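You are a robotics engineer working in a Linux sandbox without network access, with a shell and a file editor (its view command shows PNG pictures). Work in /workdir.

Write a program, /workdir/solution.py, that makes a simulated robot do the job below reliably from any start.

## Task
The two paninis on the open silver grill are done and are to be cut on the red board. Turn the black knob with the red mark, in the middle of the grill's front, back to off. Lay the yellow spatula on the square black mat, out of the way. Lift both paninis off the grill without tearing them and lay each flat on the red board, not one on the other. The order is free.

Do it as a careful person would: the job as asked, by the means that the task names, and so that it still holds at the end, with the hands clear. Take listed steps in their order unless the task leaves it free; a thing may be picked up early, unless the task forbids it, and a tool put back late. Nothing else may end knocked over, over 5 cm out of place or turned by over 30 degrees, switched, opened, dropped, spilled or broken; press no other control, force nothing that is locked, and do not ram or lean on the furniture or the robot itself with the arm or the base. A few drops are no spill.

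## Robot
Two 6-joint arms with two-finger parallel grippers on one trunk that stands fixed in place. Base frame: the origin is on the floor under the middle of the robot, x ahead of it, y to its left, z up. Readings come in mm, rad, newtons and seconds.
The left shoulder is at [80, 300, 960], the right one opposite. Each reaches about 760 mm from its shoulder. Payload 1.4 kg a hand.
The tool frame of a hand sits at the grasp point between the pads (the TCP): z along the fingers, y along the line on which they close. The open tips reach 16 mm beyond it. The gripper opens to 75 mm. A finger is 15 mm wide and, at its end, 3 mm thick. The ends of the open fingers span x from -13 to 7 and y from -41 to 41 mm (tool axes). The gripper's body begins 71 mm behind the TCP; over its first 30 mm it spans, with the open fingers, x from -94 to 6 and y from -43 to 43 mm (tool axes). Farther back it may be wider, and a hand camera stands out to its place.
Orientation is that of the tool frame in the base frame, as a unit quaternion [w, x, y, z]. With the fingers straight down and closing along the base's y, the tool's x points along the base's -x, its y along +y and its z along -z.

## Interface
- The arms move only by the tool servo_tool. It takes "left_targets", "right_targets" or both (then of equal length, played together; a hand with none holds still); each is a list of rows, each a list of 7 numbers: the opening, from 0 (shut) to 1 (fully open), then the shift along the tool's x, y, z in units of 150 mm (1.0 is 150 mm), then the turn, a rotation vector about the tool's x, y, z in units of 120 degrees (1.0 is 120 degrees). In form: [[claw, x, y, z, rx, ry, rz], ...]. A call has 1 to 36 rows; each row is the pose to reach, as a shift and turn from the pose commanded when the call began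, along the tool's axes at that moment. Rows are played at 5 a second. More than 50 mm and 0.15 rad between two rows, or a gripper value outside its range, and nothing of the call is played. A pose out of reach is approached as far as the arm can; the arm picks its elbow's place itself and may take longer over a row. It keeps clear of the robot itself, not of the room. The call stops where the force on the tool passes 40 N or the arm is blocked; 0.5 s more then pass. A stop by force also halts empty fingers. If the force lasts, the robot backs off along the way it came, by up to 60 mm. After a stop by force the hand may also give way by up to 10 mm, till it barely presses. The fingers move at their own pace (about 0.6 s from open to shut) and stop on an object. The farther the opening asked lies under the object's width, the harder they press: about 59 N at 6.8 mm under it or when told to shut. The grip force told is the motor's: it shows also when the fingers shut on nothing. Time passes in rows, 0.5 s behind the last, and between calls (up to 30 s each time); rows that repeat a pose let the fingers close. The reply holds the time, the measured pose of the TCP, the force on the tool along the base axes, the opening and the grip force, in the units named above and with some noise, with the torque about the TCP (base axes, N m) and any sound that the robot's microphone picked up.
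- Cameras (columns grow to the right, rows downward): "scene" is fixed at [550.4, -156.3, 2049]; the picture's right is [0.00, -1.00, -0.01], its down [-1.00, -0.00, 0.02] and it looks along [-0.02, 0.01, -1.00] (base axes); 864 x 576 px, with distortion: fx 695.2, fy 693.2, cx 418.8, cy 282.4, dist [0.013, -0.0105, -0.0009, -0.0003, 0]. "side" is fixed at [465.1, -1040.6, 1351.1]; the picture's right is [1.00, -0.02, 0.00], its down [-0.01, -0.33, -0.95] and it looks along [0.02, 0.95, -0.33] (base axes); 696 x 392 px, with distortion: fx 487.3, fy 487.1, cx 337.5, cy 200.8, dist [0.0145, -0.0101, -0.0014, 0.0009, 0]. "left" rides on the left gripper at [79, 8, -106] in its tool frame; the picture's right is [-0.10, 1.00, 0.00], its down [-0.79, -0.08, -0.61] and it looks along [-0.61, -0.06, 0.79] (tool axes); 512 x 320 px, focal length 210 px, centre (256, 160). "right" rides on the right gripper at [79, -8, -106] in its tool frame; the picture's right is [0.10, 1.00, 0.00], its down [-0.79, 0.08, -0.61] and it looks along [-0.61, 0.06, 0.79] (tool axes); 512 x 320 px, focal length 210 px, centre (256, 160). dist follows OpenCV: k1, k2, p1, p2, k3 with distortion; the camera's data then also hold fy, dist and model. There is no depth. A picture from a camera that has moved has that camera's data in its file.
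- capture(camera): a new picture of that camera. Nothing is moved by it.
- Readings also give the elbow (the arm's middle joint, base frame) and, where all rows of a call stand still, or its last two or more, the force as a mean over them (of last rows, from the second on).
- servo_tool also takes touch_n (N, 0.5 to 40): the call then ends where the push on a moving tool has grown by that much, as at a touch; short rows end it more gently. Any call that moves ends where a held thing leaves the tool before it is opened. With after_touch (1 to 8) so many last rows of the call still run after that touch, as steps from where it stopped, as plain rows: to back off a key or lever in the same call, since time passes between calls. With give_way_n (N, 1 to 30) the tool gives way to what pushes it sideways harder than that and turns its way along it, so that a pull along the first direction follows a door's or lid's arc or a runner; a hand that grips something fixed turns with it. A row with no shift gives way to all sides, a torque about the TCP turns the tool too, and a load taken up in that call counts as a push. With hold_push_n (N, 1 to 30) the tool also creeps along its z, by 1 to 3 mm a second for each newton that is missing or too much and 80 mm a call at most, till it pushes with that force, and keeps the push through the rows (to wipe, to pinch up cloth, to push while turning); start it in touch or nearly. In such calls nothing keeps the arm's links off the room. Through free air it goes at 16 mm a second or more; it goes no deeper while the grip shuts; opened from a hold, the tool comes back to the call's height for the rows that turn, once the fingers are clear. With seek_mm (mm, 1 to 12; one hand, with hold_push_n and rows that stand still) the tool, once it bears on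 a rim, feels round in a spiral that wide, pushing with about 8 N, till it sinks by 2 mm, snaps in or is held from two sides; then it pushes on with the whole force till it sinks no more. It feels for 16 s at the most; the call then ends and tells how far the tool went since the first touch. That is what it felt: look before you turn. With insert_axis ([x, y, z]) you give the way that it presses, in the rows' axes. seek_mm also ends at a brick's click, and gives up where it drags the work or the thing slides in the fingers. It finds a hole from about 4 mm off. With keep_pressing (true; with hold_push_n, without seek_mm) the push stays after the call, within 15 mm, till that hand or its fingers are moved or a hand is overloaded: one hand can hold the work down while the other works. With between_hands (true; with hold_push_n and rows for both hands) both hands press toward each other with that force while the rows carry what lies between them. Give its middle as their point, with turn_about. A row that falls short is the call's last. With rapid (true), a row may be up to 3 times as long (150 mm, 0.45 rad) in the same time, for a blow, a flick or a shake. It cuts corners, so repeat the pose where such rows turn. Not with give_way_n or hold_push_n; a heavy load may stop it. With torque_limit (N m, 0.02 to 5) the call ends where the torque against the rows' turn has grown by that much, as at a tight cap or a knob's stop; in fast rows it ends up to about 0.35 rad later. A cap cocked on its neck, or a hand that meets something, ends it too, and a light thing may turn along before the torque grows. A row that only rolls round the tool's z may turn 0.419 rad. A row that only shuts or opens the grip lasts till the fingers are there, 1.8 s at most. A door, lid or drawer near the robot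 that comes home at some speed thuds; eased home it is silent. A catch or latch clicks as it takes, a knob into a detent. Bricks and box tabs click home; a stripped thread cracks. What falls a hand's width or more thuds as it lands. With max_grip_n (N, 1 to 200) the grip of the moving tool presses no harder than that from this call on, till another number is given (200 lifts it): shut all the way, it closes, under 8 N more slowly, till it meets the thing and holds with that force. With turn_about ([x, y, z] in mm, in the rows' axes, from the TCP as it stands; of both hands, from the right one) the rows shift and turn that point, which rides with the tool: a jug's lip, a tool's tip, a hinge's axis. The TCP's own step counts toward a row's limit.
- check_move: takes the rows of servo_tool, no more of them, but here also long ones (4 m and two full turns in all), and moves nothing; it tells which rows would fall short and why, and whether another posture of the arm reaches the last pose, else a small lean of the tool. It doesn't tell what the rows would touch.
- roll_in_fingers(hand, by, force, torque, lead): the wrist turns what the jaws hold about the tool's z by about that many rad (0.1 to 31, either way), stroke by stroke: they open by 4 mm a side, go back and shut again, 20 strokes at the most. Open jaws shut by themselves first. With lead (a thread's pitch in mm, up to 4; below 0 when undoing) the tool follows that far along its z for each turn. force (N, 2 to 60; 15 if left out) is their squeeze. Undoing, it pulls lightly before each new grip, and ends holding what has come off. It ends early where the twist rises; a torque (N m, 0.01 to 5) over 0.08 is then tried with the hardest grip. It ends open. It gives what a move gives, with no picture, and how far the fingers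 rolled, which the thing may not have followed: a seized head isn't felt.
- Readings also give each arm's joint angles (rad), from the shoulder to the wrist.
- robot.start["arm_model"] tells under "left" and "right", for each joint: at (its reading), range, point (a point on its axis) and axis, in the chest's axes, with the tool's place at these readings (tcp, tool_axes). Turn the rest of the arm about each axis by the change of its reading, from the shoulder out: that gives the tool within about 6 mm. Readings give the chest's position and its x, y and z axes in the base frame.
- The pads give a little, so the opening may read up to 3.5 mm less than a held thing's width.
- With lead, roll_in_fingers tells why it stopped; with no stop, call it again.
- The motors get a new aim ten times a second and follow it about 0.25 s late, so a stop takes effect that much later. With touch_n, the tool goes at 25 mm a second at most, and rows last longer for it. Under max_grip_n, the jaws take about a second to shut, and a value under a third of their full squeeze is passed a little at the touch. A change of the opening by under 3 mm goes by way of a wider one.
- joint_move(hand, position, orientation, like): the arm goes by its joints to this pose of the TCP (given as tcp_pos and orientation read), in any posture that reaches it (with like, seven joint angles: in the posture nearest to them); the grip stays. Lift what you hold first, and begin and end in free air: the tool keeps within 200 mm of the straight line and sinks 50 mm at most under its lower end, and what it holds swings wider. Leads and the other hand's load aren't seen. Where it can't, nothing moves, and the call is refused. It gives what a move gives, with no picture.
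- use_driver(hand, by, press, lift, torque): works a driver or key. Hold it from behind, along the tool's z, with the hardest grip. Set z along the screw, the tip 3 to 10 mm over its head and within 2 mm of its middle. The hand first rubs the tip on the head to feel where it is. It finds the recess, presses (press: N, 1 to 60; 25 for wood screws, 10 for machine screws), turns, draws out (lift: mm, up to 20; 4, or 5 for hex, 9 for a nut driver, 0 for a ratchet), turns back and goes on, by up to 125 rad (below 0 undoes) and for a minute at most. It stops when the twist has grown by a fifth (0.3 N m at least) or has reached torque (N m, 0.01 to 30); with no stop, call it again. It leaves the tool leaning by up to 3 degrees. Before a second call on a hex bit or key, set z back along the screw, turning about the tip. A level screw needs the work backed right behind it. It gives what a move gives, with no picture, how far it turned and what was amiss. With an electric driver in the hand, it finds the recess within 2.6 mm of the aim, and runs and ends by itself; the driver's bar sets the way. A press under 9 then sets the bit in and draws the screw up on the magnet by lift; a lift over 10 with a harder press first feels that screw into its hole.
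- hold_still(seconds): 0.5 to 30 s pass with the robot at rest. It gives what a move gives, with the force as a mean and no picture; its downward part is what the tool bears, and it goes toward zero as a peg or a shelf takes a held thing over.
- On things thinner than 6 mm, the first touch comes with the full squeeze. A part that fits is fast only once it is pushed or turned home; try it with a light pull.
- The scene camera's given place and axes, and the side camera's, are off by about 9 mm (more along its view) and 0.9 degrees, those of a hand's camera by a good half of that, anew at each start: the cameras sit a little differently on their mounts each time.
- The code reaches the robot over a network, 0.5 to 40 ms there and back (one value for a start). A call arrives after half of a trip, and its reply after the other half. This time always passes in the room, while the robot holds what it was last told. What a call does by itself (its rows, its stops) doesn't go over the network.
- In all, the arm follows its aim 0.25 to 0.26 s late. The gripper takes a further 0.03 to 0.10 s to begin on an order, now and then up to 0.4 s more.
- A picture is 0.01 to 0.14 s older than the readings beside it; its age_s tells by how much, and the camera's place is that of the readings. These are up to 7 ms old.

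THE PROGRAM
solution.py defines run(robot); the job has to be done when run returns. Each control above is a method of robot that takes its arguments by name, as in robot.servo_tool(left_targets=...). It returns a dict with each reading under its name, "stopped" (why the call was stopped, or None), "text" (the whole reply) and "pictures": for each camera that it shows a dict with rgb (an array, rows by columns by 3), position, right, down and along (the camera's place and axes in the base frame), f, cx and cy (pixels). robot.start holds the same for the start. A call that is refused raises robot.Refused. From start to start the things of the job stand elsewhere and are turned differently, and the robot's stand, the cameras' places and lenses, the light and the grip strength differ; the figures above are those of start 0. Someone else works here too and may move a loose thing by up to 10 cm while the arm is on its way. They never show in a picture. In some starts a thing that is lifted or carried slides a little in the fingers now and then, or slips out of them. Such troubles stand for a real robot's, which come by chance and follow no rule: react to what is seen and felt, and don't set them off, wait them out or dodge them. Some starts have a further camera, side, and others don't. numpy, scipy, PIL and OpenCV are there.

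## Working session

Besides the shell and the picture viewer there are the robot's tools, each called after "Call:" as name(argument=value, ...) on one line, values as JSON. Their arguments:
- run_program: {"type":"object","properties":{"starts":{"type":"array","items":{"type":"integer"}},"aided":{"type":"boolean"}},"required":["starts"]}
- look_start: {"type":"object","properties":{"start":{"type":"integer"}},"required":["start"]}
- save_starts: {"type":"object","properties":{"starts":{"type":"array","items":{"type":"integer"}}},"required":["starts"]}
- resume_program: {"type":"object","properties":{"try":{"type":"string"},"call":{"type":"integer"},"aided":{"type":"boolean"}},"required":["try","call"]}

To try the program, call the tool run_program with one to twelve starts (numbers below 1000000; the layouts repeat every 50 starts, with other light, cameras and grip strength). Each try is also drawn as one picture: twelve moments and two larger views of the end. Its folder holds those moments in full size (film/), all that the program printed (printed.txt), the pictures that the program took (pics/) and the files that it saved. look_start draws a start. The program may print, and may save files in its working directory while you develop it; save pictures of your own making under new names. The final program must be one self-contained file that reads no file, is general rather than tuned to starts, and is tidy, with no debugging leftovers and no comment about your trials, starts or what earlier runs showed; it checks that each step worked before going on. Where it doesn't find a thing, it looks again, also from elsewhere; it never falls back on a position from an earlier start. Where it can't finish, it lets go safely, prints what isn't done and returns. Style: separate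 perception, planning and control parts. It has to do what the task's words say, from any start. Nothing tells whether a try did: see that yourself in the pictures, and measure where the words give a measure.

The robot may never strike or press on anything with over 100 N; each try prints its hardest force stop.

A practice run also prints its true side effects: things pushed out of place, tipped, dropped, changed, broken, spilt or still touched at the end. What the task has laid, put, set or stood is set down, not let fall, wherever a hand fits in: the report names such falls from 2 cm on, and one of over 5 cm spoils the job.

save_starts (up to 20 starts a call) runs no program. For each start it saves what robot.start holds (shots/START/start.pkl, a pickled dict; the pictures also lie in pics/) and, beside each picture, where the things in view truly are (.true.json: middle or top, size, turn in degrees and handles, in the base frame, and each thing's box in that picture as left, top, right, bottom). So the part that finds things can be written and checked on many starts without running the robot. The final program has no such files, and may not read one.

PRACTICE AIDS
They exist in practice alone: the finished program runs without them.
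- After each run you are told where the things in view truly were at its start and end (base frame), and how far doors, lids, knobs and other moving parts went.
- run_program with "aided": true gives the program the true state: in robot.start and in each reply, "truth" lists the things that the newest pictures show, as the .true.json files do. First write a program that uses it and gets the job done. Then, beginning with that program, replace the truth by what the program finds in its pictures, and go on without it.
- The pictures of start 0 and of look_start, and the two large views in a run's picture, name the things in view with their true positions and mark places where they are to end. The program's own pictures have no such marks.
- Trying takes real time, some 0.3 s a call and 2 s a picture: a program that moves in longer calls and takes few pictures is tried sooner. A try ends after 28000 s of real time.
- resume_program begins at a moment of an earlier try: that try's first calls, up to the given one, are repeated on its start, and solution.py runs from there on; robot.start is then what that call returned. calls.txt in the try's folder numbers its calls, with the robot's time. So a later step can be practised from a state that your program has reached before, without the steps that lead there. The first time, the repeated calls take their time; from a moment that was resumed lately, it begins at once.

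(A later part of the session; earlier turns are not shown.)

Call:
run_program(starts=[0,25,5,2], aided=true)

```text
start 0: the program ran to its end; ended at 128 s after 91 calls; force stops 0; side effects: none; picture: runs/008_start0/film.png
truly, at the start (base frame, mm): function dial middle [512.0, -518.0, 957.0], turned to 80.5 degrees (shut 0.0, open 80.0); high heat spatula middle [550.0, -181.0, 936.0], turned -90.0 degrees; table mat top [571.0, 160.0, 916.0], turned 171.0 degrees; panini middle [620.0, -457.0, 1024.0]; board top [550.0, -180.0, 921.0], turned 0.0 degrees; panini middle [616.0, -590.0, 1024.0]; heat dial middle [512.0, -590.0, 956.0], turned to 216.0 degrees (shut 0.0, open 216.0); table mat middle [571.0, 160.0, 913.0], turned 171.0 degrees; dinner plate middle [550.0, 600.0, 922.0], turned -90.0 degrees; top right drawer unit drawer middle [542.0, -590.0, 778.0], slid to 0.0 (shut 0.0, open 475.0); panini grill middle [650.0, -520.0, 974.0], turned -90.0 degrees; left cabinet drawer middle [542.0, 555.0, 778.0], slid to 0.0 (shut 0.0, open 475.0); plastic board middle [550.0, -180.0, 915.0], turned 0.0 degrees
truly, at the end (base frame, mm): function dial middle [512.0, -518.0, 957.0], turned to 10.5 degrees (shut 0.0, open 80.0); high heat spatula middle [585.0, 145.0, 932.0], turned -51.0 degrees; table mat top [571.0, 159.0, 916.0], turned 171.0 degrees; panini middle [626.0, -175.0, 941.0]; board top [550.0, -180.0, 921.0], turned 0.0 degrees; panini middle [490.0, -224.0, 941.0]; heat dial middle [512.0, -590.0, 956.0], turned to 216.0 degrees (shut 0.0, open 216.0); dinner plate middle [550.0, 600.0, 922.0], turned -90.0 degrees; panini grill middle [650.0, -520.0, 974.0], turned -90.0 degrees; top right drawer unit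 drawer middle [542.0, -590.0, 778.0], slid to 0.0 (shut 0.0, open 475.0); plastic board middle [550.0, -180.0, 915.0], turned 0.0 degrees
truly, parts that move: function dial turns from 0 (shut) to 80 (open) degrees: 80.5 at the start, 1.2 to 80.5 on the way, 10.5 at the end; heat dial turns from 0 (shut) to 216 (open) degrees: 216 at the start, 216 to 216 on the way, 216 at the end; top right drawer unit drawer slides from 0 (shut) to 475 (open) mm: 0 at the start, 0 to 0 on the way, 0 at the end; left cabinet drawer slides from 0 (shut) to 475 (open) mm: 0 at the start, 0 to 0 on the way, 0 at the end; second right drawer unit drawer slides from 0 (shut) to 475 (open) mm: 0 at the start, 0 to 0 on the way, 0 at the end; upper grill plate turns from 0 (shut) to 21 (open) degrees: 2.6 at the start, 1.9 to 2.6 on the way, 1.9 at the end; grill lid turns from 0 (shut) to 90 (open) degrees: 90 at the start, 90 to 90 on the way, 90 at the end; middle cabinet drawer slides from 0 (shut) to 475 (open) mm: 0 at the start, 0 to 0 on the way, 0 at the end
                                                                                                                                                                                                                                                                                                                                                                                                                                                                                                                                                                                                                                                                                                                                                                                                                                                                                                                                                                                                                                                                                                                                                                                                                                                                                                                                                                                       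                                                                                                                                                                                                                                                                                                                                                                                                                                                                                                                                                                                                                                                                                                                                                                                                                                                                                                                                                                                                                                                                                                                                                                                                          END

start 25: the program ran to its end; ended at 129 s after 90 calls; force stops 0; side effects: none; picture: runs/008_start25/film.png
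truly, at the start (base frame, mm): function dial middle [512.0, -568.0, 957.0], turned to 80.5 degrees (shut 0.0, open 80.0); high heat spatula middle [550.0, -231.0, 936.0], turned -90.0 degrees; table mat top [423.0, 130.0, 916.0], turned -86.0 degrees; panini middle [620.0, -507.0, 1024.0]; board top [550.0, -230.0, 921.0], turned 0.0 degrees; panini middle [616.0, -640.0, 1024.0]; dinner plate middle [550.0, 550.0, 922.0], turned -90.0 degrees; heat dial middle [512.0, -640.0, 956.0], turned to 216.0 degrees (shut 0.0, open 216.0); table mat middle [423.0, 130.0, 913.0], turned -86.0 degrees; left cabinet drawer middle [542.0, 505.0, 778.0], slid to 0.0 (shut 0.0, open 475.0)
truly, at the end (base frame, mm): function dial middle [512.0, -568.0, 957.0], turned to 0.3 degrees (shut 0.0, open 80.0); high heat spatula middle [431.0, 128.0, 932.0], turned -133.0 degrees; table mat top [423.0, 130.0, 916.0], turned -86.0 degrees; panini middle [624.0, -220.0, 941.0]; board top [551.0, -230.0, 921.0], turned 0.0 degrees; panini middle [481.0, -267.0, 941.0]; heat dial middle [512.0, -640.0, 956.0], turned to 216.0 degrees (shut 0.0, open 216.0); dinner plate middle [550.0, 550.0, 922.0], turned -90.0 degrees; left cabinet drawer middle [542.0, 505.0, 778.0], slid to 0.0 (shut 0.0, open 475.0); panini grill middle [650.0, -570.0, 974.0], turned -90.0 degrees; plastic board middle [551.0, -230.0, 915.0], turned 0.0 degrees; top right drawer unit drawer middle [542.0, -640.0, 778.0], slid to 0.0 (shut 0.0, open 475.0); table mat middle [423.0, 130.0, 913.0], turned -86.0 degrees
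truly, parts that move: function dial turns from 0 (shut) to 80 (open) degrees: 80.5 at the start, 0.3 to 80.5 on the way, 0.3 at the end; heat dial turns from 0 (shut) to 216 (open) degrees: 216 at the start, 216 to 216 on the way, 216 at the end; left cabinet drawer slides from 0 (shut) to 475 (open) mm: 0 at the start, 0 to 0 on the way, 0 at the end; top right drawer unit drawer slides from 0 (shut) to 475 (open) mm: 0 at the start, 0 to 0 on the way, 0 at the end; second right drawer unit drawer slides from 0 (shut) to 475 (open) mm: 0 at the start, 0 to 0 on the way, 0 at the end; upper grill plate turns from 0 (shut) to 21 (open) degrees: 2.6 at the start, 1.7 to 2.6 on the way, 1.7 at the end; grill lid turns from 0 (shut) to 90 (open) degrees: 90 at the start, 90 to 90 on the way, 90 at the end; middle cabinet drawer slides from 0 (shut) to 475 (open) mm: 0 at the start, 0 to 0 on the way, 0 at the end
                                                                                                                                                                                                                                                                                                                                                                                                                                                                                                                                                                                                                                                                                                                                                                                                                                                                                                                                                                                                                                                                                                                                                                                                                                                                                                                                                                                                                                                                                                                                   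                                                                                                                                                                                                                                                                                                                                                                                                                                                                                                                                                                                                                                                                                                                                                                                                                                                                                                                                                                                                                                                              END

start 5: the program ran to its end; ended at 163 s after 106 calls; force stops 2, the hardest at 40 N; side effects: none; picture: runs/008_start5/film.png
truly, at the start (base frame, mm): function dial middle [512.0, -468.0, 957.0], turned to 80.5 degrees (shut 0.0, open 80.0); high heat spatula middle [550.0, -131.0, 936.0], turned -90.0 degrees; table mat top [539.0, 251.0, 916.0], turned 48.0 degrees; panini middle [620.0, -407.0, 1024.0]; board top [550.0, -130.0, 921.0], turned 0.0 degrees; panini middle [616.0, -540.0, 1024.0]; table mat middle [539.0, 251.0, 913.0], turned 48.0 degrees; heat dial middle [512.0, -540.0, 956.0], turned to 216.0 degrees (shut 0.0, open 216.0); top right drawer unit drawer middle [542.0, -540.0, 778.0], slid to 0.0 (shut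 0.0, open 475.0); panini grill middle [650.0, -470.0, 974.0], turned -90.0 degrees; middle cabinet drawer middle [542.0, 35.0, 778.0], slid to 0.0 (shut 0.0, open 475.0); dinner plate middle [550.0, 650.0, 922.0], turned -90.0 degrees
truly, at the end (base frame, mm): function dial middle [512.0, -468.0, 957.0], turned to -0.2 degrees (shut 0.0, open 80.0); high heat spatula middle [542.0, 246.0, 932.0], turned 1.0 degrees; table mat top [539.0, 251.0, 916.0], turned 48.0 degrees; panini middle [618.0, -118.0, 941.0]; board top [550.0, -131.0, 921.0], turned 0.0 degrees; panini middle [483.0, -177.0, 941.0]; heat dial middle [512.0, -540.0, 956.0], turned to 216.0 degrees (shut 0.0, open 216.0); dinner plate middle [550.0, 650.0, 922.0], turned -90.0 degrees; top right drawer unit drawer middle [542.0, -540.0, 778.0], slid to 0.0 (shut 0.0, open 475.0); panini grill middle [650.0, -470.0, 974.0], turned -90.0 degrees; table mat middle [539.0, 251.0, 913.0], turned 48.0 degrees; drip drawer middle [660.0, -582.0, 929.0], slid to 0.0 (shut 0.0, open 95.0)
truly, parts that move: function dial turns from 0 (shut) to 80 (open) degrees: 80.5 at the start, -0.2 to 80.5 on the way, -0.2 at the end; heat dial turns from 0 (shut) to 216 (open) degrees: 216 at the start, 216 to 216 on the way, 216 at the end; top right drawer unit drawer slides from 0 (shut) to 475 (open) mm: 0 at the start, 0 to 0 on the way, 0 at the end; middle cabinet drawer slides from 0 (shut) to 475 (open) mm: 0 at the start, 0 to 0 on the way, 0 at the end; drip drawer slides from 0 (shut) to 95 (open) mm: 0 at the start, 0 to 0 on the way, 0 at the end; second right drawer unit drawer slides from 0 (shut) to 475 (open) mm: 0 at the start, 0 to 0 on the way, 0 at the end; upper grill plate turns from 0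 (shut) to 21 (open) degrees: 2.6 at the start, 2.1 to 2.6 on the way, 2.1 at the end; grill lid turns from 0 (shut) to 90 (open) degrees: 90 at the start, 90 to 90 on the way, 90 at the end
                                                                                                                                                                                                                                                                                                                                                                                                                                                                                                                                                                                                                                                                                                                                                                                                                                                                                                                                                                                                                                                                                                                                                                                                                                                                                                                                                                                                                                                                                                                                                                                                                                                                                                                                                                                                                                                                                                                                                                                                                                                                                                                                                                                                                                                                                                 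                                                                                                                                                                                                                                                                                                END

start 2: the program ran to its end; ended at 133 s after 91 calls; force stops 0; side effects: none; picture: runs/008_start2/film.png
truly, at the start (base frame, mm): function dial middle [512.0, -518.0, 957.0], turned to 80.5 degrees (shut 0.0, open 80.0); high heat spatula middle [550.0, -181.0, 936.0], turned -90.0 degrees; table mat top [484.0, 194.0, 916.0], turned -160.0 degrees; panini middle [620.0, -457.0, 1024.0]; board top [550.0, -180.0, 921.0], turned 0.0 degrees; panini middle [616.0, -590.0, 1024.0]; table mat middle [484.0, 194.0, 913.0], turned -160.0 degrees; heat dial middle [512.0, -590.0, 956.0], turned to 216.0 degrees (shut 0.0, open 216.0); dinner plate middle [550.0, 600.0, 922.0], turned -90.0 degrees; top right drawer unit drawer middle [542.0, -590.0, 778.0], slid to 0.0 (shut 0.0, open 475.0); panini grill middle [650.0, -520.0, 974.0], turned -90.0 degrees; left cabinet drawer middle [542.0, 555.0, 778.0], slid to 0.0 (shut 0.0, open 475.0); plastic board middle [550.0, -180.0, 915.0], turned 0.0 degrees
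truly, at the end (base frame, mm): function dial middle [512.0, -518.0, 957.0], turned to 4.9 degrees (shut 0.0, open 80.0); high heat spatula middle [482.0, 187.0, 932.0], turned -26.0 degrees; table mat top [484.0, 194.0, 916.0], turned -160.0 degrees; panini middle [612.0, -162.0, 941.0]; board top [550.0, -180.0, 921.0], turned 0.0 degrees; panini middle [485.0, -217.0, 941.0]; heat dial middle [512.0, -590.0, 956.0], turned to 216.0 degrees (shut 0.0, open 216.0); dinner plate middle [550.0, 600.0, 922.0], turned -90.0 degrees; panini grill middle [650.0, -520.0, 974.0], turned -90.0 degrees; left cabinet drawer middle [542.0, 555.0, 778.0], slid to 0.0 (shut 0.0, open 475.0); top right drawer unit drawer middle [542.0, -590.0, 778.0], slid to 0.0 (shut 0.0, open 475.0); table mat middle [484.0, 194.0, 913.0], turned -160.0 degrees
truly, parts that move: function dial turns from 0 (shut) to 80 (open) degrees: 80.5 at the start, 1.3 to 80.5 on the way, 4.9 at the end; heat dial turns from 0 (shut) to 216 (open) degrees: 216 at the start, 216 to 216 on the way, 216 at the end; top right drawer unit drawer slides from 0 (shut) to 475 (open) mm: 0 at the start, 0 to 0 on the way, 0 at the end; left cabinet drawer slides from 0 (shut) to 475 (open) mm: 0 at the start, 0 to 0 on the way, 0 at the end; second right drawer unit drawer slides from 0 (shut) to 475 (open) mm: 0 at the start, 0 to 0 on the way, 0 at the end; upper grill plate turns from 0 (shut) to 21 (open) degrees: 2.6 at the start, 1.7 to 2.6 on the way, 1.7 at the end; grill lid turns from 0 (shut) to 90 (open) degrees: 90 at the start, 90 to 90 on the way, 90 at the end; middle cabinet drawer slides from 0 (shut) to 475 (open) mm: 0 at the start, 0 to 0 on the way, 0 at the end
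                                                                                                                                                                                                                                                                                                                                                                                                                                                                                                                                                                                                                                                                                                                                                                                                                                                                                                                                                                                                                                                                                                                                                                                                                                                                                                                                                                                                                                                                                                                                                                                                                                                                                                                                                                                                                                                                                                                                                                                                                                                                                                                                                                                                                                                                                                                                                                                                                                                                                                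                                                                                                 END
```

```bash
ls -la --time-style=full-iso /workdir/runs/008*/printed.txt
```

```text
-rw-r--r-- 1 agent agent 11555 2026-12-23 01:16:41.365697261 +0000 /workdir/runs/008_start0/printed.txt
-rw-r--r-- 1 agent agent 11449 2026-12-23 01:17:06.337698455 +0000 /workdir/runs/008_start2/printed.txt
-rw-r--r-- 1 agent agent 11650 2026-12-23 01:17:06.425698459 +0000 /workdir/runs/008_start25/printed.txt
-rw-r--r-- 1 agent agent 15969 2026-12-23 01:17:43.645700238 +0000 /workdir/runs/008_start5/printed.txt
```

```bash
cd /workdir/runs && head -24 008_start0/printed.txt | cut -c1-170; echo; grep -n -B9 -A5 'stopped' 008_start5/printed.txt | cut -c1-200 | head -70; grep -h -v '^[0-9 ]' 008_*/printed.txt | grep -v SCENE| cut -c1-150
```

```text
3.5 r travel n10 p[ 479 -522  973] e[-1.  -1.9  5.8] 0.6d F[ 1 -1  3] M[-1  9  2] w75.1 g0.0 K80.5 S550,-181,936/-90.0/1 P620,-457,1024 P616,-590,1024 M571,160,913 A550,-
   pic c01_right
   knob share 0.92 [ 520.6 -522.7  962.2] casing 4.6 angle 75.3 lit True
7.4 r travel n16 p[ 478 -525  975] e[2.  0.2 4.4] 0.7d F[-1  0  2] M[ 2  7 -7] w50.0 g0.1 K79.6  
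8.1 r settle n1 p[ 476 -525  971] e[-0.  -0.2  0.7] 0.6d F[0 0 3] M[-1  9 -6] w50.0 g0.1   
   pic c02_right
   knob share 0.83 [ 517.5 -524.7  961.7] casing -4.3 angle 77.9 lit True
9.7 r move n5 p[ 492 -526  963] e[-4.6  1.6 -3. ] 1.0d F[-4  4  2] M[2 6 5] w25.9 g0.1   
10.4 r settle n1 p[ 494 -526  963] e[-3.5  1.2 -2.8] 1.3d F[-7  5  0] M[-6 -7 -5] w25.9 g0.0 K80.0  
11.1 r settle n1 p[ 494 -526  964] e[-3.3  1.1 -2.4] 1.0d F[-10   4   0] M[-2  0 -3] w25.9 g0.1   
   pic c03_right
13.2 r shut n2 p[ 495 -526  967] e[-2.3  1.2  1.5] 1.2d F[-5  1  1] M[5 6 3] w8.9 g23.3 K80.1  
18.9 r switch_off n26 p[ 499 -522  972] e[1.5 2.3 4.3] 1.4d F[-4  0  3] M[10  0 -6] w8.9 g23.1 K1.2  heard: click
19.8 r open n1 p[ 498 -522  970] e[1.  2.5 2.3] 0.8d F[-2  0  2] M[13 10 10] w25.9 g0.2 K10.4  
20.8 r move n2 p[ 476 -528  973] e[ 7.8 -3.3 -0.7] 1.1d F[ 4 -3  1] M[ 5  5 -8] w25.5 g0.1 K10.5  
22.1 r travel n4 p[ 458 -521  974] e[-1.2  0.9  1.4] 0.5d F[-4  3 -2] M[  3 -10   1] w74.4 g0.0   
   pic c04_right
   knob share 1.00 [ 524.5 -523.9  960.4] casing -1.9 angle 4.7 lit False
24.0 r travel n7 p[ 272 -499 1056] e[ 1.8  1.2 -3.9] 0.9d F[ 0  0 -2] M[ 2 -6  6] w74.4 g0.0   
26.0 l travel n7 p[ 269  500 1055] e[-1.1 -0.1 -4.8] 1.4d F[-1 -1 -2] M[1 9 2] w75.1 g0.0   
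   pic c05_scene
SCENE G [ 644 -526 1004]-1 B [ 555 -188  921]-1 M [581 151 916]-10 S [ 555 -189  916]89 -348 [('[ 615 -598 1004]-55', -344), ('[ 619 -464 1004]-36', -199)]
31.4 r travel n20 p[ 536 -202 1015] e[-2.2 -1.3  3. ] 0.9d F[-4 -2 -2] M[ 4  1 -4] w74.4 g0.1 M571,160,913  
   pic c06_right

16-   pic c04_right
17-   knob share 0.88 [ 517.2 -470.9  962.3] casing -0.1 angle -3.1 lit False
18-24.7 r travel n7 p[ 271 -499 1057] e[ 1.4  0.8 -3. ] 0.8d F[ 0  3 -5] M[-2 -8 -1] w74.5 g0.0   
19-26.6 l travel n7 p[ 269  497 1057] e[-1.1 -2.9 -3. ] 0.8d F[3 1 0] M[-6  4  6] w75.1 g0.1   
20-   pic c05_scene
21-SCENE G [ 641 -472 1004]0 B [ 546 -133  921]0 M [535 247 916]48 S [ 546 -134  916]90 -327 [('[ 612 -541 1004]-54', -344), ('[ 615 -407 1004]-36', -198)]
22-32.2 r travel n20 p[ 530 -147 1015] e[ 0.1 -1.3  3. ] 0.7d F[-2 -2 -1] M[ 6 11 -1] w74.5 g0.1 A550,-130,915  
23-   pic c06_right
24-   spatula share 0.97 [10.7  9.3  3.4] 2.1
25:34.0 r move n5 p[ 556 -136  950] e[0.3 0.8 1.9] 1.0d F[0 0 0] M[2 3 0] w56.7 g0.1  stopped in row 5 (right hand): the force on the tool passed its limit at 40 N (the readings are from after the sto
26:spatula: stopped in row 5 (right hand): the force on the tool passed its limit at 40 N (the readings are from after the stop); the commanded pose is now the measured one
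27-34.9 r open n1 p[ 560 -136  953] e[3.5 0.2 3.3] 1.2d F[3 2 1] M[-1 -6  3] w74.8 g0.0   stops so far: 1, the hardest at 40 N
28-36.0 r move n3 p[ 545 -138 1007] e[ 0.4 -2.1  4.4] 0.7d F[-9 -6 -4] M[-1 -4  6] w74.8 g0.0   stops so far: 1, the hardest at 40 N
29-40.6 r travel n20 p[ 271 -500 1059] e[ 1.2  0.2 -1. ] 0.6d F[ 0  2 -2] M[-10   6  -2] w74.8 g0.0   stops so far: 1, the hardest at 40 N
30-   pic c07_scene
31-SCENE G [ 641 -471 1004]0 B [ 546 -133  921]0 M [535 247 916]48 S [ 546 -134  916]90 -327 [('[ 612 -541 1004]-54', -344), ('[ 615 -407 1004]-36', -198)]
32-46.1 r travel n20 p[ 528 -148 1016] e[-1.9 -2.2  4.2] 0.8d F[-6 -4 -2] M[7 5 1] w74.8 g0.1 A550,-130,915  stops so far: 1, the hardest at 40 N
33-   pic c08_right
34-   spatula share 0.97 [10.7  9.1  3.3] 2.2
35:47.9 r move n5 p[ 555 -138  954] e[-0.8 -0.5  6.5] 0.5d F[-6 -2 -1] M[1 0 1] w56.7 g0.0  stopped in row 5 (right hand): the force on the tool passed its limit at 40 N (the readings are from after t
36:spatula: stopped in row 5 (right hand): the force on the tool passed its limit at 40 N (the readings are from after the stop); the commanded pose is now the measured one
37-49.2 r open n1 p[ 555 -137  955] e[0.  0.5 0.5] 0.2d F[3 2 1] M[-5  6  0] w74.8 g0.1   stops so far: 2, the hardest at 40 N
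38-50.5 r move n3 p[ 544 -140 1006] e[ 0.8 -2.2 -1.2] 0.3d F[-11  -5  -6] M[ 0 -5 -1] w74.8 g0.0   stops so far: 2, the hardest at 40 N
39-55.0 r travel n20 p[ 273 -501 1058] e[ 3.1 -0.6 -2.1] 0.9d F[ 6 -4  5] M[ 1  9 -3] w74.8 g0.1   stops so far: 2, the hardest at 40 N
40-   pic c09_scene
41-SCENE G [ 641 -472 1004]0 B [ 546 -133  921]0 M [535 247 916]48 S [ 546 -134  916]90 -327 [('[ 612 -541 1004]-54', -344), ('[ 615 -407 1004]-36', -198)]
PINCH Pinch(hand='right', heading=0, tilt=45) [ 619.4 -464.  1004. ] -35.91385634189816
PINCH Pinch(hand='right', heading=10, tilt=55) [ 615.1 -597.7 1004. ] -55.255822245335025
PINCH Pinch(hand='right', heading=0, tilt=45) [ 619.5 -453.4 1004. ] -33.97318665876591
PINCH Pinch(hand='right', heading=10, tilt=55) [ 618.5 -588.2 1004. ] -54.15665752774403
spatula: stopped in row 23 (right hand): the held thing left the tool; the commanded pose is now the measured one
PINCH Pinch(hand='right', heading=0, tilt=50) [ 624.3 -508.7 1004. ] -34.64101135459804
PINCH Pinch(hand='right', heading=15, tilt=60) [ 621.  -642.1 1004. ] -55.64909851034215
spatula: stopped in row 5 (right hand): the force on the tool passed its limit at 40 N (the readings are from after the stop); the commanded pose is n
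spatula: stopped in row 5 (right hand): the force on the tool passed its limit at 40 N (the readings are from after the stop); the commanded pose is n
PINCH Pinch(hand='right', heading=0, tilt=45) [ 614.9 -406.8 1004. ] -35.855188229192315
PINCH Pinch(hand='right', heading=10, tilt=50) [ 611.8 -541.2 1004. ] -54.317524196635645
```

View /workdir/runs/008_start25/film.png

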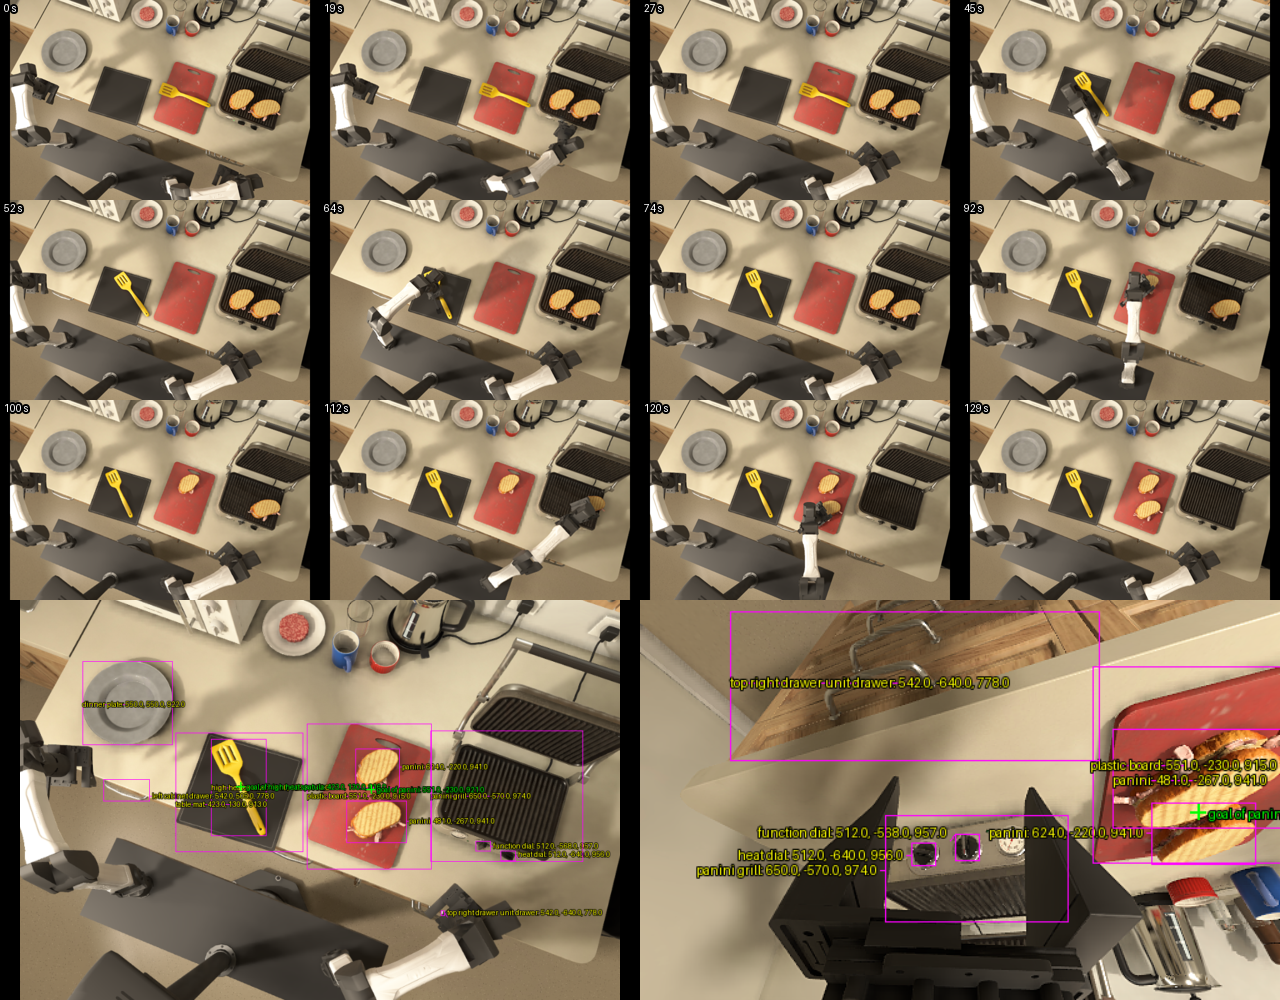

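```bash
cd /workdir; wc -l src/*.py dev/*; cat src/a_head.py src/b_see.py
```

```text
  154 src/a_head.py
  250 src/b_see.py
  108 src/c_hand.py
  362 src/d_plan.py
  120 src/e_arm.py
  233 src/f_job.py
   52 dev/arm0.py
   15 dev/build.sh
   44 dev/debug.py
   10 dev/e1.py
   15 dev/e2.py
   12 dev/e3.py
   16 dev/e4.py
   14 dev/geo.py
   36 dev/kin.py
   19 dev/lib.py
    2 dev/mk.sh
   19 dev/mont.py
   18 dev/p.py
   15 dev/r.py
   25 dev/t1.py
   12 dev/t2.py
   44 dev/t3.py
   32 dev/t4.py
   31 dev/t5.py
    9 dev/t6.py
   18 dev/tab.py
   14 dev/v.py
   14 dev/w.py
   13 dev/z.py
 1726 total
"""Turn the grill off, lay the spatula on the mat and both paninis on the board.

The overhead camera gives a rough map of the counter.  Before each grasp the hand's
own camera measures the thing against the fingers, and after each step a new picture
tells whether it worked.  Lengths are in mm, in the robot's base frame.
"""
import itertools
from collections import Counter
from contextlib import suppress
from dataclasses import dataclass, replace

import cv2
import numpy as np
from scipy.spatial.transform import Rotation

# ======================================================================================
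# Sizes of the room, the things and the hand
# ======================================================================================

COUNTER_FRONT, COUNTER_Z = 315.0, 910.0
BOARD_SIZE, BOARD_Z = (379.0, 259.0), COUNTER_Z + 11
MAT_SIZE, MAT_Z = (301.0, 291.0), COUNTER_Z + 6
PLATE_SIZE, PLATE_Z = (240.0, 314.0), COUNTER_Z + 94       # the grill's black cooking plate
PANINI_THICKNESS = 40.0

# The grill's casing with its knobs, and its open lid: middle of the top and size, from the plate.
GRILL_PARTS = (((0, 0, -20), (286, 334)), ((210, 0, 330), (170, 390)))

# The middle knob in the frame of the plate: its disc's centre and its axis (inward).
KNOB_OFFSET = np.array([-123.0, 2.0, -48.0])
KNOB_AXIS = np.array([0.985, 0.0, -0.174])
KNOB_RADIUS, KNOB_BAR_HEIGHT = 18.5, 18.0

# The spatula as it lies: place along it (blade positive), half width, height.
SPATULA_PROFILE = np.array([
    [-155, 3, 4], [-150, 9, 5], [-140, 12, 7], [-110, 13, 13], [-70, 13, 21],
    [-30, 10.5, 28], [0, 9, 31], [20, 9, 29], [36, 10.5, 22], [50, 17, 15],
    [62, 28, 9], [72, 35, 5], [110, 37, 4], [150, 35, 6], [155, 31, 6]], float)

SPATULA_PARTS = (((-45, 0, 35), (220, 28)), ((105, 0, 12), (100, 74)))
SPATULA_FEET = np.array([[85.0, 0, 0], [-135.0, 0, 0]])
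SPATULA_NECK = np.array([-10.0, 0, 27.0])

# A finger's rim in tool axes, with y counted outward from its pad.
FINGER = np.array([[-58, 0, -62], [-9.5, 0, 12], [5.5, 0, 15.6], [5.5, 2.5, 15.6],
                   [6, 7, -12], [6, 23, -49], [6, 24, -62]])
MAX_OPENING = 75.0

# How the things are held.
KNOB_SLANT = 20.0           # degrees between the fingers and the knob's axis
KNOB_TIP_GAP = 7.0          # from the fingertips to the knob's disc
PINCH_TIP_GAP = 5.0         # from the fingertips to what a panini lies on
PINCH_SEAT = 42.0           # from the TCP to a panini's middle once it fills the open jaws
PINCH_PUSH = 30.0           # the hand goes on to here, so that it surely does
PANINI_LIFT = 45.0
KNOB_OPENING, SPATULA_OPENING = 26.0, 55.0
KNOB_GRIP, SPATULA_GRIP, PANINI_GRIP = 20.0, 30.0, 8.0      # N


# ======================================================================================
# Geometry
# ======================================================================================

UP = np.array([0.0, 0.0, 1.0])


def rot(vector):
    return Rotation.from_rotvec(vector).as_matrix()


def rotvec(matrix):
    return Rotation.from_matrix(matrix).as_rotvec()


def turn(axis, degrees):
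    return rot(np.asarray(axis, float) * np.radians(degrees))


def unit(vector):
    return vector / np.linalg.norm(vector, axis=-1, keepdims=True)


def wrap(degrees, period=360.0):
    return (degrees + period / 2) % period - period / 2


@dataclass(frozen=True)
class Pose:
    p: np.ndarray
    R: np.ndarray

    @staticmethod
    def flat(x, y, z, yaw):
        return Pose(np.array([x, y, z], float), turn(UP, yaw))

    @property
    def yaw(self):
        return float(np.degrees(np.arctan2(self.R[1, 0], self.R[0, 0])))

    def apply(self, points):
        return np.asarray(points, float) @ self.R.T + self.p

    def local(self, points):
        return (np.asarray(points, float) - self.p) @ self.R

    def __matmul__(self, other):
        return Pose(self.apply(other.p), self.R @ other.R)

    def inverse(self):
        return Pose(-self.R.T @ self.p, self.R.T)

    def shifted(self, shift):
        return Pose(self.p + shift, self.R)

    def at_height(self, z):
        return self.shifted(UP * (z - self.p[2]))

    def toward(self, other, share):
        return Pose(self.p + share * (other.p - self.p),
                    rot(share * rotvec(other.R @ self.R.T)) @ self.R)

    def gap(self, other):
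        """Distance in mm and angle in degrees to another pose."""
        return (float(np.linalg.norm(other.p - self.p)),
                float(np.degrees(np.linalg.norm(rotvec(other.R @ self.R.T)))))


def hand_axes(heading, tilt, lean=0.0):
    """Fingers down, tilted toward a heading and leant to its left; they close across it."""
    return (turn(UP, heading) @ turn([1, 0, 0], lean) @ turn([0, -1, 0], tilt)
            @ np.diag([-1.0, 1.0, -1.0]))


def resample(polygon, count):
    """Evenly spaced points on a closed polygon."""
    closed = np.vstack([polygon, polygon[:1]])
    arc = np.r_[0, np.cumsum(np.linalg.norm(np.diff(closed, axis=0), axis=1))]
    at = (np.arange(count) + 0.5) * arc[-1] / count
    return np.column_stack([np.interp(at, arc, column) for column in closed.T])


def rectangle(size):
    return np.array([[1, 1, 0], [-1, 1, 0], [-1, -1, 0], [1, -1, 0]]) * [size[0] / 2, size[1] / 2, 0]


def depth_inside(polygon, points):
    """How far each point lies inside a polygon, seen from above; negative outside."""
    contour = np.ascontiguousarray(polygon[:, :2], np.float32)
    return np.array([cv2.pointPolygonTest(contour, (float(x), float(y)), True)
                     for x, y in np.atleast_2d(points)[:, :2]])


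SPATULA_OUTLINE = resample(np.vstack([SPATULA_PROFILE, SPATULA_PROFILE[::-1] * [1, -1, 1]]), 140)


# ======================================================================================
# Perception: pictures, colours and contours
# ======================================================================================

def ramp(values, low, high):
    return np.clip((values - low) / (high - low), 0, 1).astype(np.float32)


def counter_colour(pixels):
    """The colour of the pale counter among these pixels, which serves as white."""
    pixels = pixels.reshape(-1, 3).astype(float)
    top = pixels.max(axis=1)
    pale = (pixels.min(axis=1) > 0.55 * top) & (top > np.median(top))
    unclipped = pale & (top < 250)
    chosen = unclipped if unclipped.sum() > 200 else pale
    return np.median(pixels[chosen], axis=0) if chosen.any() else np.full(3, 200.0)


class View:
    """One picture with its camera, and maps from 0 to 1 of the colours that matter."""

    def __init__(self, picture, mount_shift=(0.0, 0.0, 0.0)):
        self.rgb = np.asarray(picture["rgb"])
        axes = np.array([picture["right"], picture["down"], picture["along"]], float).T
        self.pose = Pose(np.asarray(picture["position"], float) + axes @ mount_shift, axes)
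        self.focal = np.array([picture["f"], picture.get("fy", picture["f"])], float)
        self.centre = np.array([picture["cx"], picture["cy"]], float)
        self.dist = np.asarray(picture.get("dist", np.zeros(5)), float)
        self.visible = np.ones(self.rgb.shape[:2], np.float32)

    def balance(self, white):
        r, g, b = np.moveaxis(self.rgb / white, 2, 0)
        total = r + g + b + 0.15
        self.light = (total / 3 - 0.05).astype(np.float32)
        self.yellowness = cv2.GaussianBlur((g - b) / total, (0, 0), 0.6)
        self.redness = cv2.GaussianBlur((r - g) / total, (0, 0), 0.6)
        return self

    @property
    def dark(self):
        """On a log scale, so that an edge is as strong in shadow as in full light."""
        return ramp(np.log(self.light + 0.02), np.log(1.1), np.log(0.25)) * ramp(self.redness, 0.16, 0.1)

    @property
    def red(self):
        return ramp(self.redness, 0.08, 0.16) * ramp(self.yellowness, 0.06, 0.03)

    @property
    def yellow(self):
        return ramp(self.yellowness - 0.5 * self.redness, 0.1, 0.17)

    @property
    def crumb(self):
        """The toasted face of a panini, without its browner crust."""
        return (ramp(self.yellowness, 0.04, 0.07) * ramp(self.yellowness, 0.2, 0.15)
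                * ramp(self.redness, 0.12, 0.08) * ramp(self.light, 0.25, 0.4))

    @property
    def bread(self):
        """All of a panini: face, crust and filling."""
        return (ramp(self.yellowness + self.redness, 0.05, 0.12) * ramp(self.light, 0.08, 0.2)
                * (1 - self.red * ramp(self.redness, 0.15, 0.2)))

    def project(self, points):
        local = self.pose.local(points)
        x, y = np.moveaxis(local[..., :2] / np.maximum(local[..., 2:], 1.0), -1, 0)
        k1, k2, p1, p2, k3 = self.dist
        r2 = np.minimum(x * x + y * y, 4.0)
        gain = 1 + r2 * (k1 + r2 * (k2 + r2 * k3))
        bent = np.stack([x * gain + 2 * p1 * x * y + p2 * (r2 + 2 * x * x),
                         y * gain + 2 * p2 * x * y + p1 * (r2 + 2 * y * y)], axis=-1)
        return bent * self.focal + self.centre


def sample(image, pixels):
    pixels = pixels.astype(np.float32)
    return cv2.remap(image, pixels[..., 0], pixels[..., 1], cv2.INTER_LINEAR)


class Grid:
    """The working part of the counter as seen from straight above: rows are x, columns y."""

    LOW, HIGH = np.array([200.0, -900.0]), np.array([900.0, 600.0])

    def __init__(self, view, z, step):
        self.step = step
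        x, y = np.meshgrid(*map(np.arange, self.LOW, self.HIGH, (step, step)), indexing="ij")
        self.points = np.stack([x, y, np.full_like(x, z)], axis=-1)
        self.pixels = view.project(self.points)

    def warp(self, image):
        return sample(image, self.pixels)

    def place(self, cells):
        """Base x and y of (column, row) cells."""
        return self.LOW + self.step * np.asarray(cells, float)[..., ::-1]


def traced(*outlines):
    """Contour of a thin thing: its outlines themselves, with outward normals in the picture."""
    def normals(pixels):
        along = unit(np.roll(pixels, -1, axis=0) - np.roll(pixels, 1, axis=0))
        return np.sign(cv2.contourArea(pixels.astype(np.float32), oriented=True)) * along[:, ::-1] * [1, -1]

    def contour(view, pose):
        return np.vstack(outlines), np.vstack([normals(view.project(pose.apply(o))) for o in outlines])
    return contour


def silhouette(solid):
    """Contour of a convex thing, given by points on its surface."""
    def contour(view, pose):
        pixels = view.project(pose.apply(solid))
        hull = cv2.convexHull(pixels.astype(np.float32), returnPoints=False)[:, 0]
        rim = resample(np.column_stack([10 * pixels, solid])[hull], 80)
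        return traced(rim[:, 2:])(view, pose)
    return contour


def find_edges(view, image, pixels, normals, reach):
    """Along each normal, the offset and strength of the best step down from inside to out."""
    offsets = np.arange(-reach - 1.5, reach + 1.6, 0.5)
    line = pixels[:, None] + offsets[:, None] * normals[:, None]
    values, clear = sample(image, line), sample(view.visible, line) > 0.9
    steps = (values[:, :-6] - values[:, 6:]) * clear[:, :-6] * clear[:, 6:]
    offsets = offsets[3:-3]
    best = offsets[np.argmax(steps * np.exp(-0.5 * (offsets / reach) ** 2), axis=1)]
    near = np.maximum(steps, 0) ** 2 * (np.abs(offsets - best[:, None]) <= 2) + 1e-9
    strength = np.sqrt(near.max(axis=1))
    return (near * offsets).sum(axis=1) / near.sum(axis=1), strength, clear[:, len(clear[0]) // 2]


def fit_contour(view, image, contour, pose, spread, reaches, noise=0.7):
    """Move a pose until the thing's contour lies on the edges of a colour map.

    spread holds the expected errors of the pose: shifts in mm, then turns in degrees,
    along the base axes.  Returns the pose and the share of the visible contour that fits.
    """
    spread = np.array(spread, float) * np.r_[1, 1, 1, np.radians([1, 1, 1])]

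    def moved(x):
        return Pose(pose.p + (x * spread)[:3], rot((x * spread)[3:]) @ pose.R)

    x = np.zeros(6)
    for reach in reaches:
        points, normals = contour(view, moved(x))
        pixels = view.project(moved(x).apply(points))
        offsets, strength, seen = find_edges(view, image, pixels, normals, reach)
        slopes = np.column_stack([
            ((view.project(moved(x + 0.01 * e).apply(points)) - pixels) * normals).sum(axis=1) / 0.01
            for e in np.eye(6)])
        step = np.zeros(6)
        for width in (reach, reach / 2, max(reach / 4, 1.0)):
            misses = offsets - slopes @ step
            weights = ramp(strength, 0.1, 0.5) / (1 + (misses / width) ** 2) ** 2
            weights = weights * 20 / (len(points) * noise ** 2)
            step = np.linalg.solve(slopes.T @ (weights[:, None] * slopes) + np.eye(6),
                                   slopes.T @ (weights * offsets) - x)
        x = x + step
    fits = (strength > 0.2) & (np.abs(misses) < 2.0)
    return moved(x), fits.sum() / max(seen.sum(), 0.4 * len(seen))


def find_flat(view, image, outline, z, period, band, height_spread=0.0):
    """Search the counter for a shape lying at height z; its pose, or None."""
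    grid = Grid(view, z + outline[:, 2].mean(), 4.0)
    half = int((np.linalg.norm(outline[:, :2], axis=1).max() + band) / grid.step) + 2
    plan = cv2.copyMakeBorder(grid.warp(image), half, half, half, half, cv2.BORDER_REPLICATE)
    brush = cv2.getStructuringElement(cv2.MORPH_ELLIPSE, (2 * int(band / grid.step) + 1,) * 2)
    peaks = []
    for yaw in np.arange(-period / 2, period / 2, 3.0):
        shape = np.zeros((2 * half + 1,) * 2, np.uint8)
        corners = (outline @ turn(UP, yaw).T)[:, 1::-1] / grid.step + half
        cv2.fillPoly(shape, [np.round(corners * 16).astype(np.int32)], 1, shift=4)
        inner, outer = shape - cv2.erode(shape, brush), cv2.dilate(shape, brush) - shape
        template = (inner / inner.sum() - outer / outer.sum()).astype(np.float32)
        _, score, _, cell = cv2.minMaxLoc(cv2.matchTemplate(plan, template, cv2.TM_CCORR))
        peaks.append((score, Pose.flat(*grid.place(cell), z, yaw)))
    fits = [(*fit_contour(view, image, traced(outline), pose, (10, 10, height_spread, 0, 0, 4), (8, 5, 3)), score)
            for score, pose in sorted(peaks, key=lambda peak: -peak[0])[:12]]
    pose, share, score = max(fits, key=lambda fit: fit[1] + fit[2])
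    return pose if share > 0.5 and score > 0.2 else None


# ======================================================================================
# Perception: the overhead camera
# ======================================================================================

@dataclass(frozen=True)
class Panini:
    pose: Pose              # at the middle of its underside, x along its length
    outline: np.ndarray     # in that frame

    @property
    def footprint(self):
        return self.pose.apply(self.outline)


def overhead_view(picture, advance=0.0):
    """advance: how much farther along its view the camera truly sits."""
    view = View(picture, (0.0, 0.0, advance))
    return view.balance(counter_colour(Grid(view, COUNTER_Z, 8.0).warp(view.rgb)[15:-12]))


def overhead_advance(view):
    """The camera's error along its view, from the size at which it shows the board."""
    board = find_board(view, height_spread=25.0)
    return 0.0 if board is None else float((board.p[2] - BOARD_Z) / -view.pose.R[2, 2])


def find_board(view, height_spread=0.0):
    return find_flat(view, view.red, resample(rectangle(BOARD_SIZE), 120), BOARD_Z, 180, 28, height_spread)


def find_mat(view):
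    return find_flat(view, view.dark, resample(rectangle(MAT_SIZE), 120), MAT_Z, 180, 28)


def find_plate(view):
    return find_flat(view, view.dark, resample(rectangle(PLATE_SIZE), 120), PLATE_Z, 180, 24)


def find_spatula(view, support):
    """support(points) gives the height of what lies under those points."""
    pose = find_flat(view, view.yellow, SPATULA_OUTLINE, MAT_Z, 360, 12)
    return pose and pose.at_height(support(pose.apply(SPATULA_FEET)).mean())


def find_paninis(view, support):
    grid = Grid(view, PLATE_Z, 1.5)
    faces = (cv2.GaussianBlur(grid.warp(view.crumb), (0, 0), 1.0) > 0.5).astype(np.uint8)
    faces = cv2.morphologyEx(faces, cv2.MORPH_CLOSE, np.ones((2, 2), np.uint8))
    faces = cv2.morphologyEx(faces, cv2.MORPH_OPEN, cv2.getStructuringElement(cv2.MORPH_ELLIPSE, (21, 21)))
    eye, paninis = view.pose.p, []
    for contour in cv2.findContours(faces, cv2.RETR_EXTERNAL, cv2.CHAIN_APPROX_NONE)[0]:
        rays = np.insert(grid.place(contour[:, 0]), 2, PLATE_Z, axis=1) - eye
        floor = PLATE_Z
        for _ in range(3):
            top = eye + rays * (floor + PANINI_THICKNESS - eye[2]) / rays[:, 2:]
            floor = support(top.mean(axis=0, keepdims=True))[0]
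        m = cv2.moments(top[:, :2].astype(np.float32))
        if not 4500 < m["m00"] < 13000:
            continue
        yaw = np.degrees(np.arctan2(2 * m["mu11"], m["mu20"] - m["mu02"])) / 2
        pose = Pose.flat(m["m10"] / m["m00"], m["m01"] / m["m00"], floor, yaw)
        outline = resample(pose.local(top) * [1, 1, 0], 192).reshape(48, 4, 3).mean(axis=1)
        paninis.append(Panini(pose, outline))
    return paninis
```

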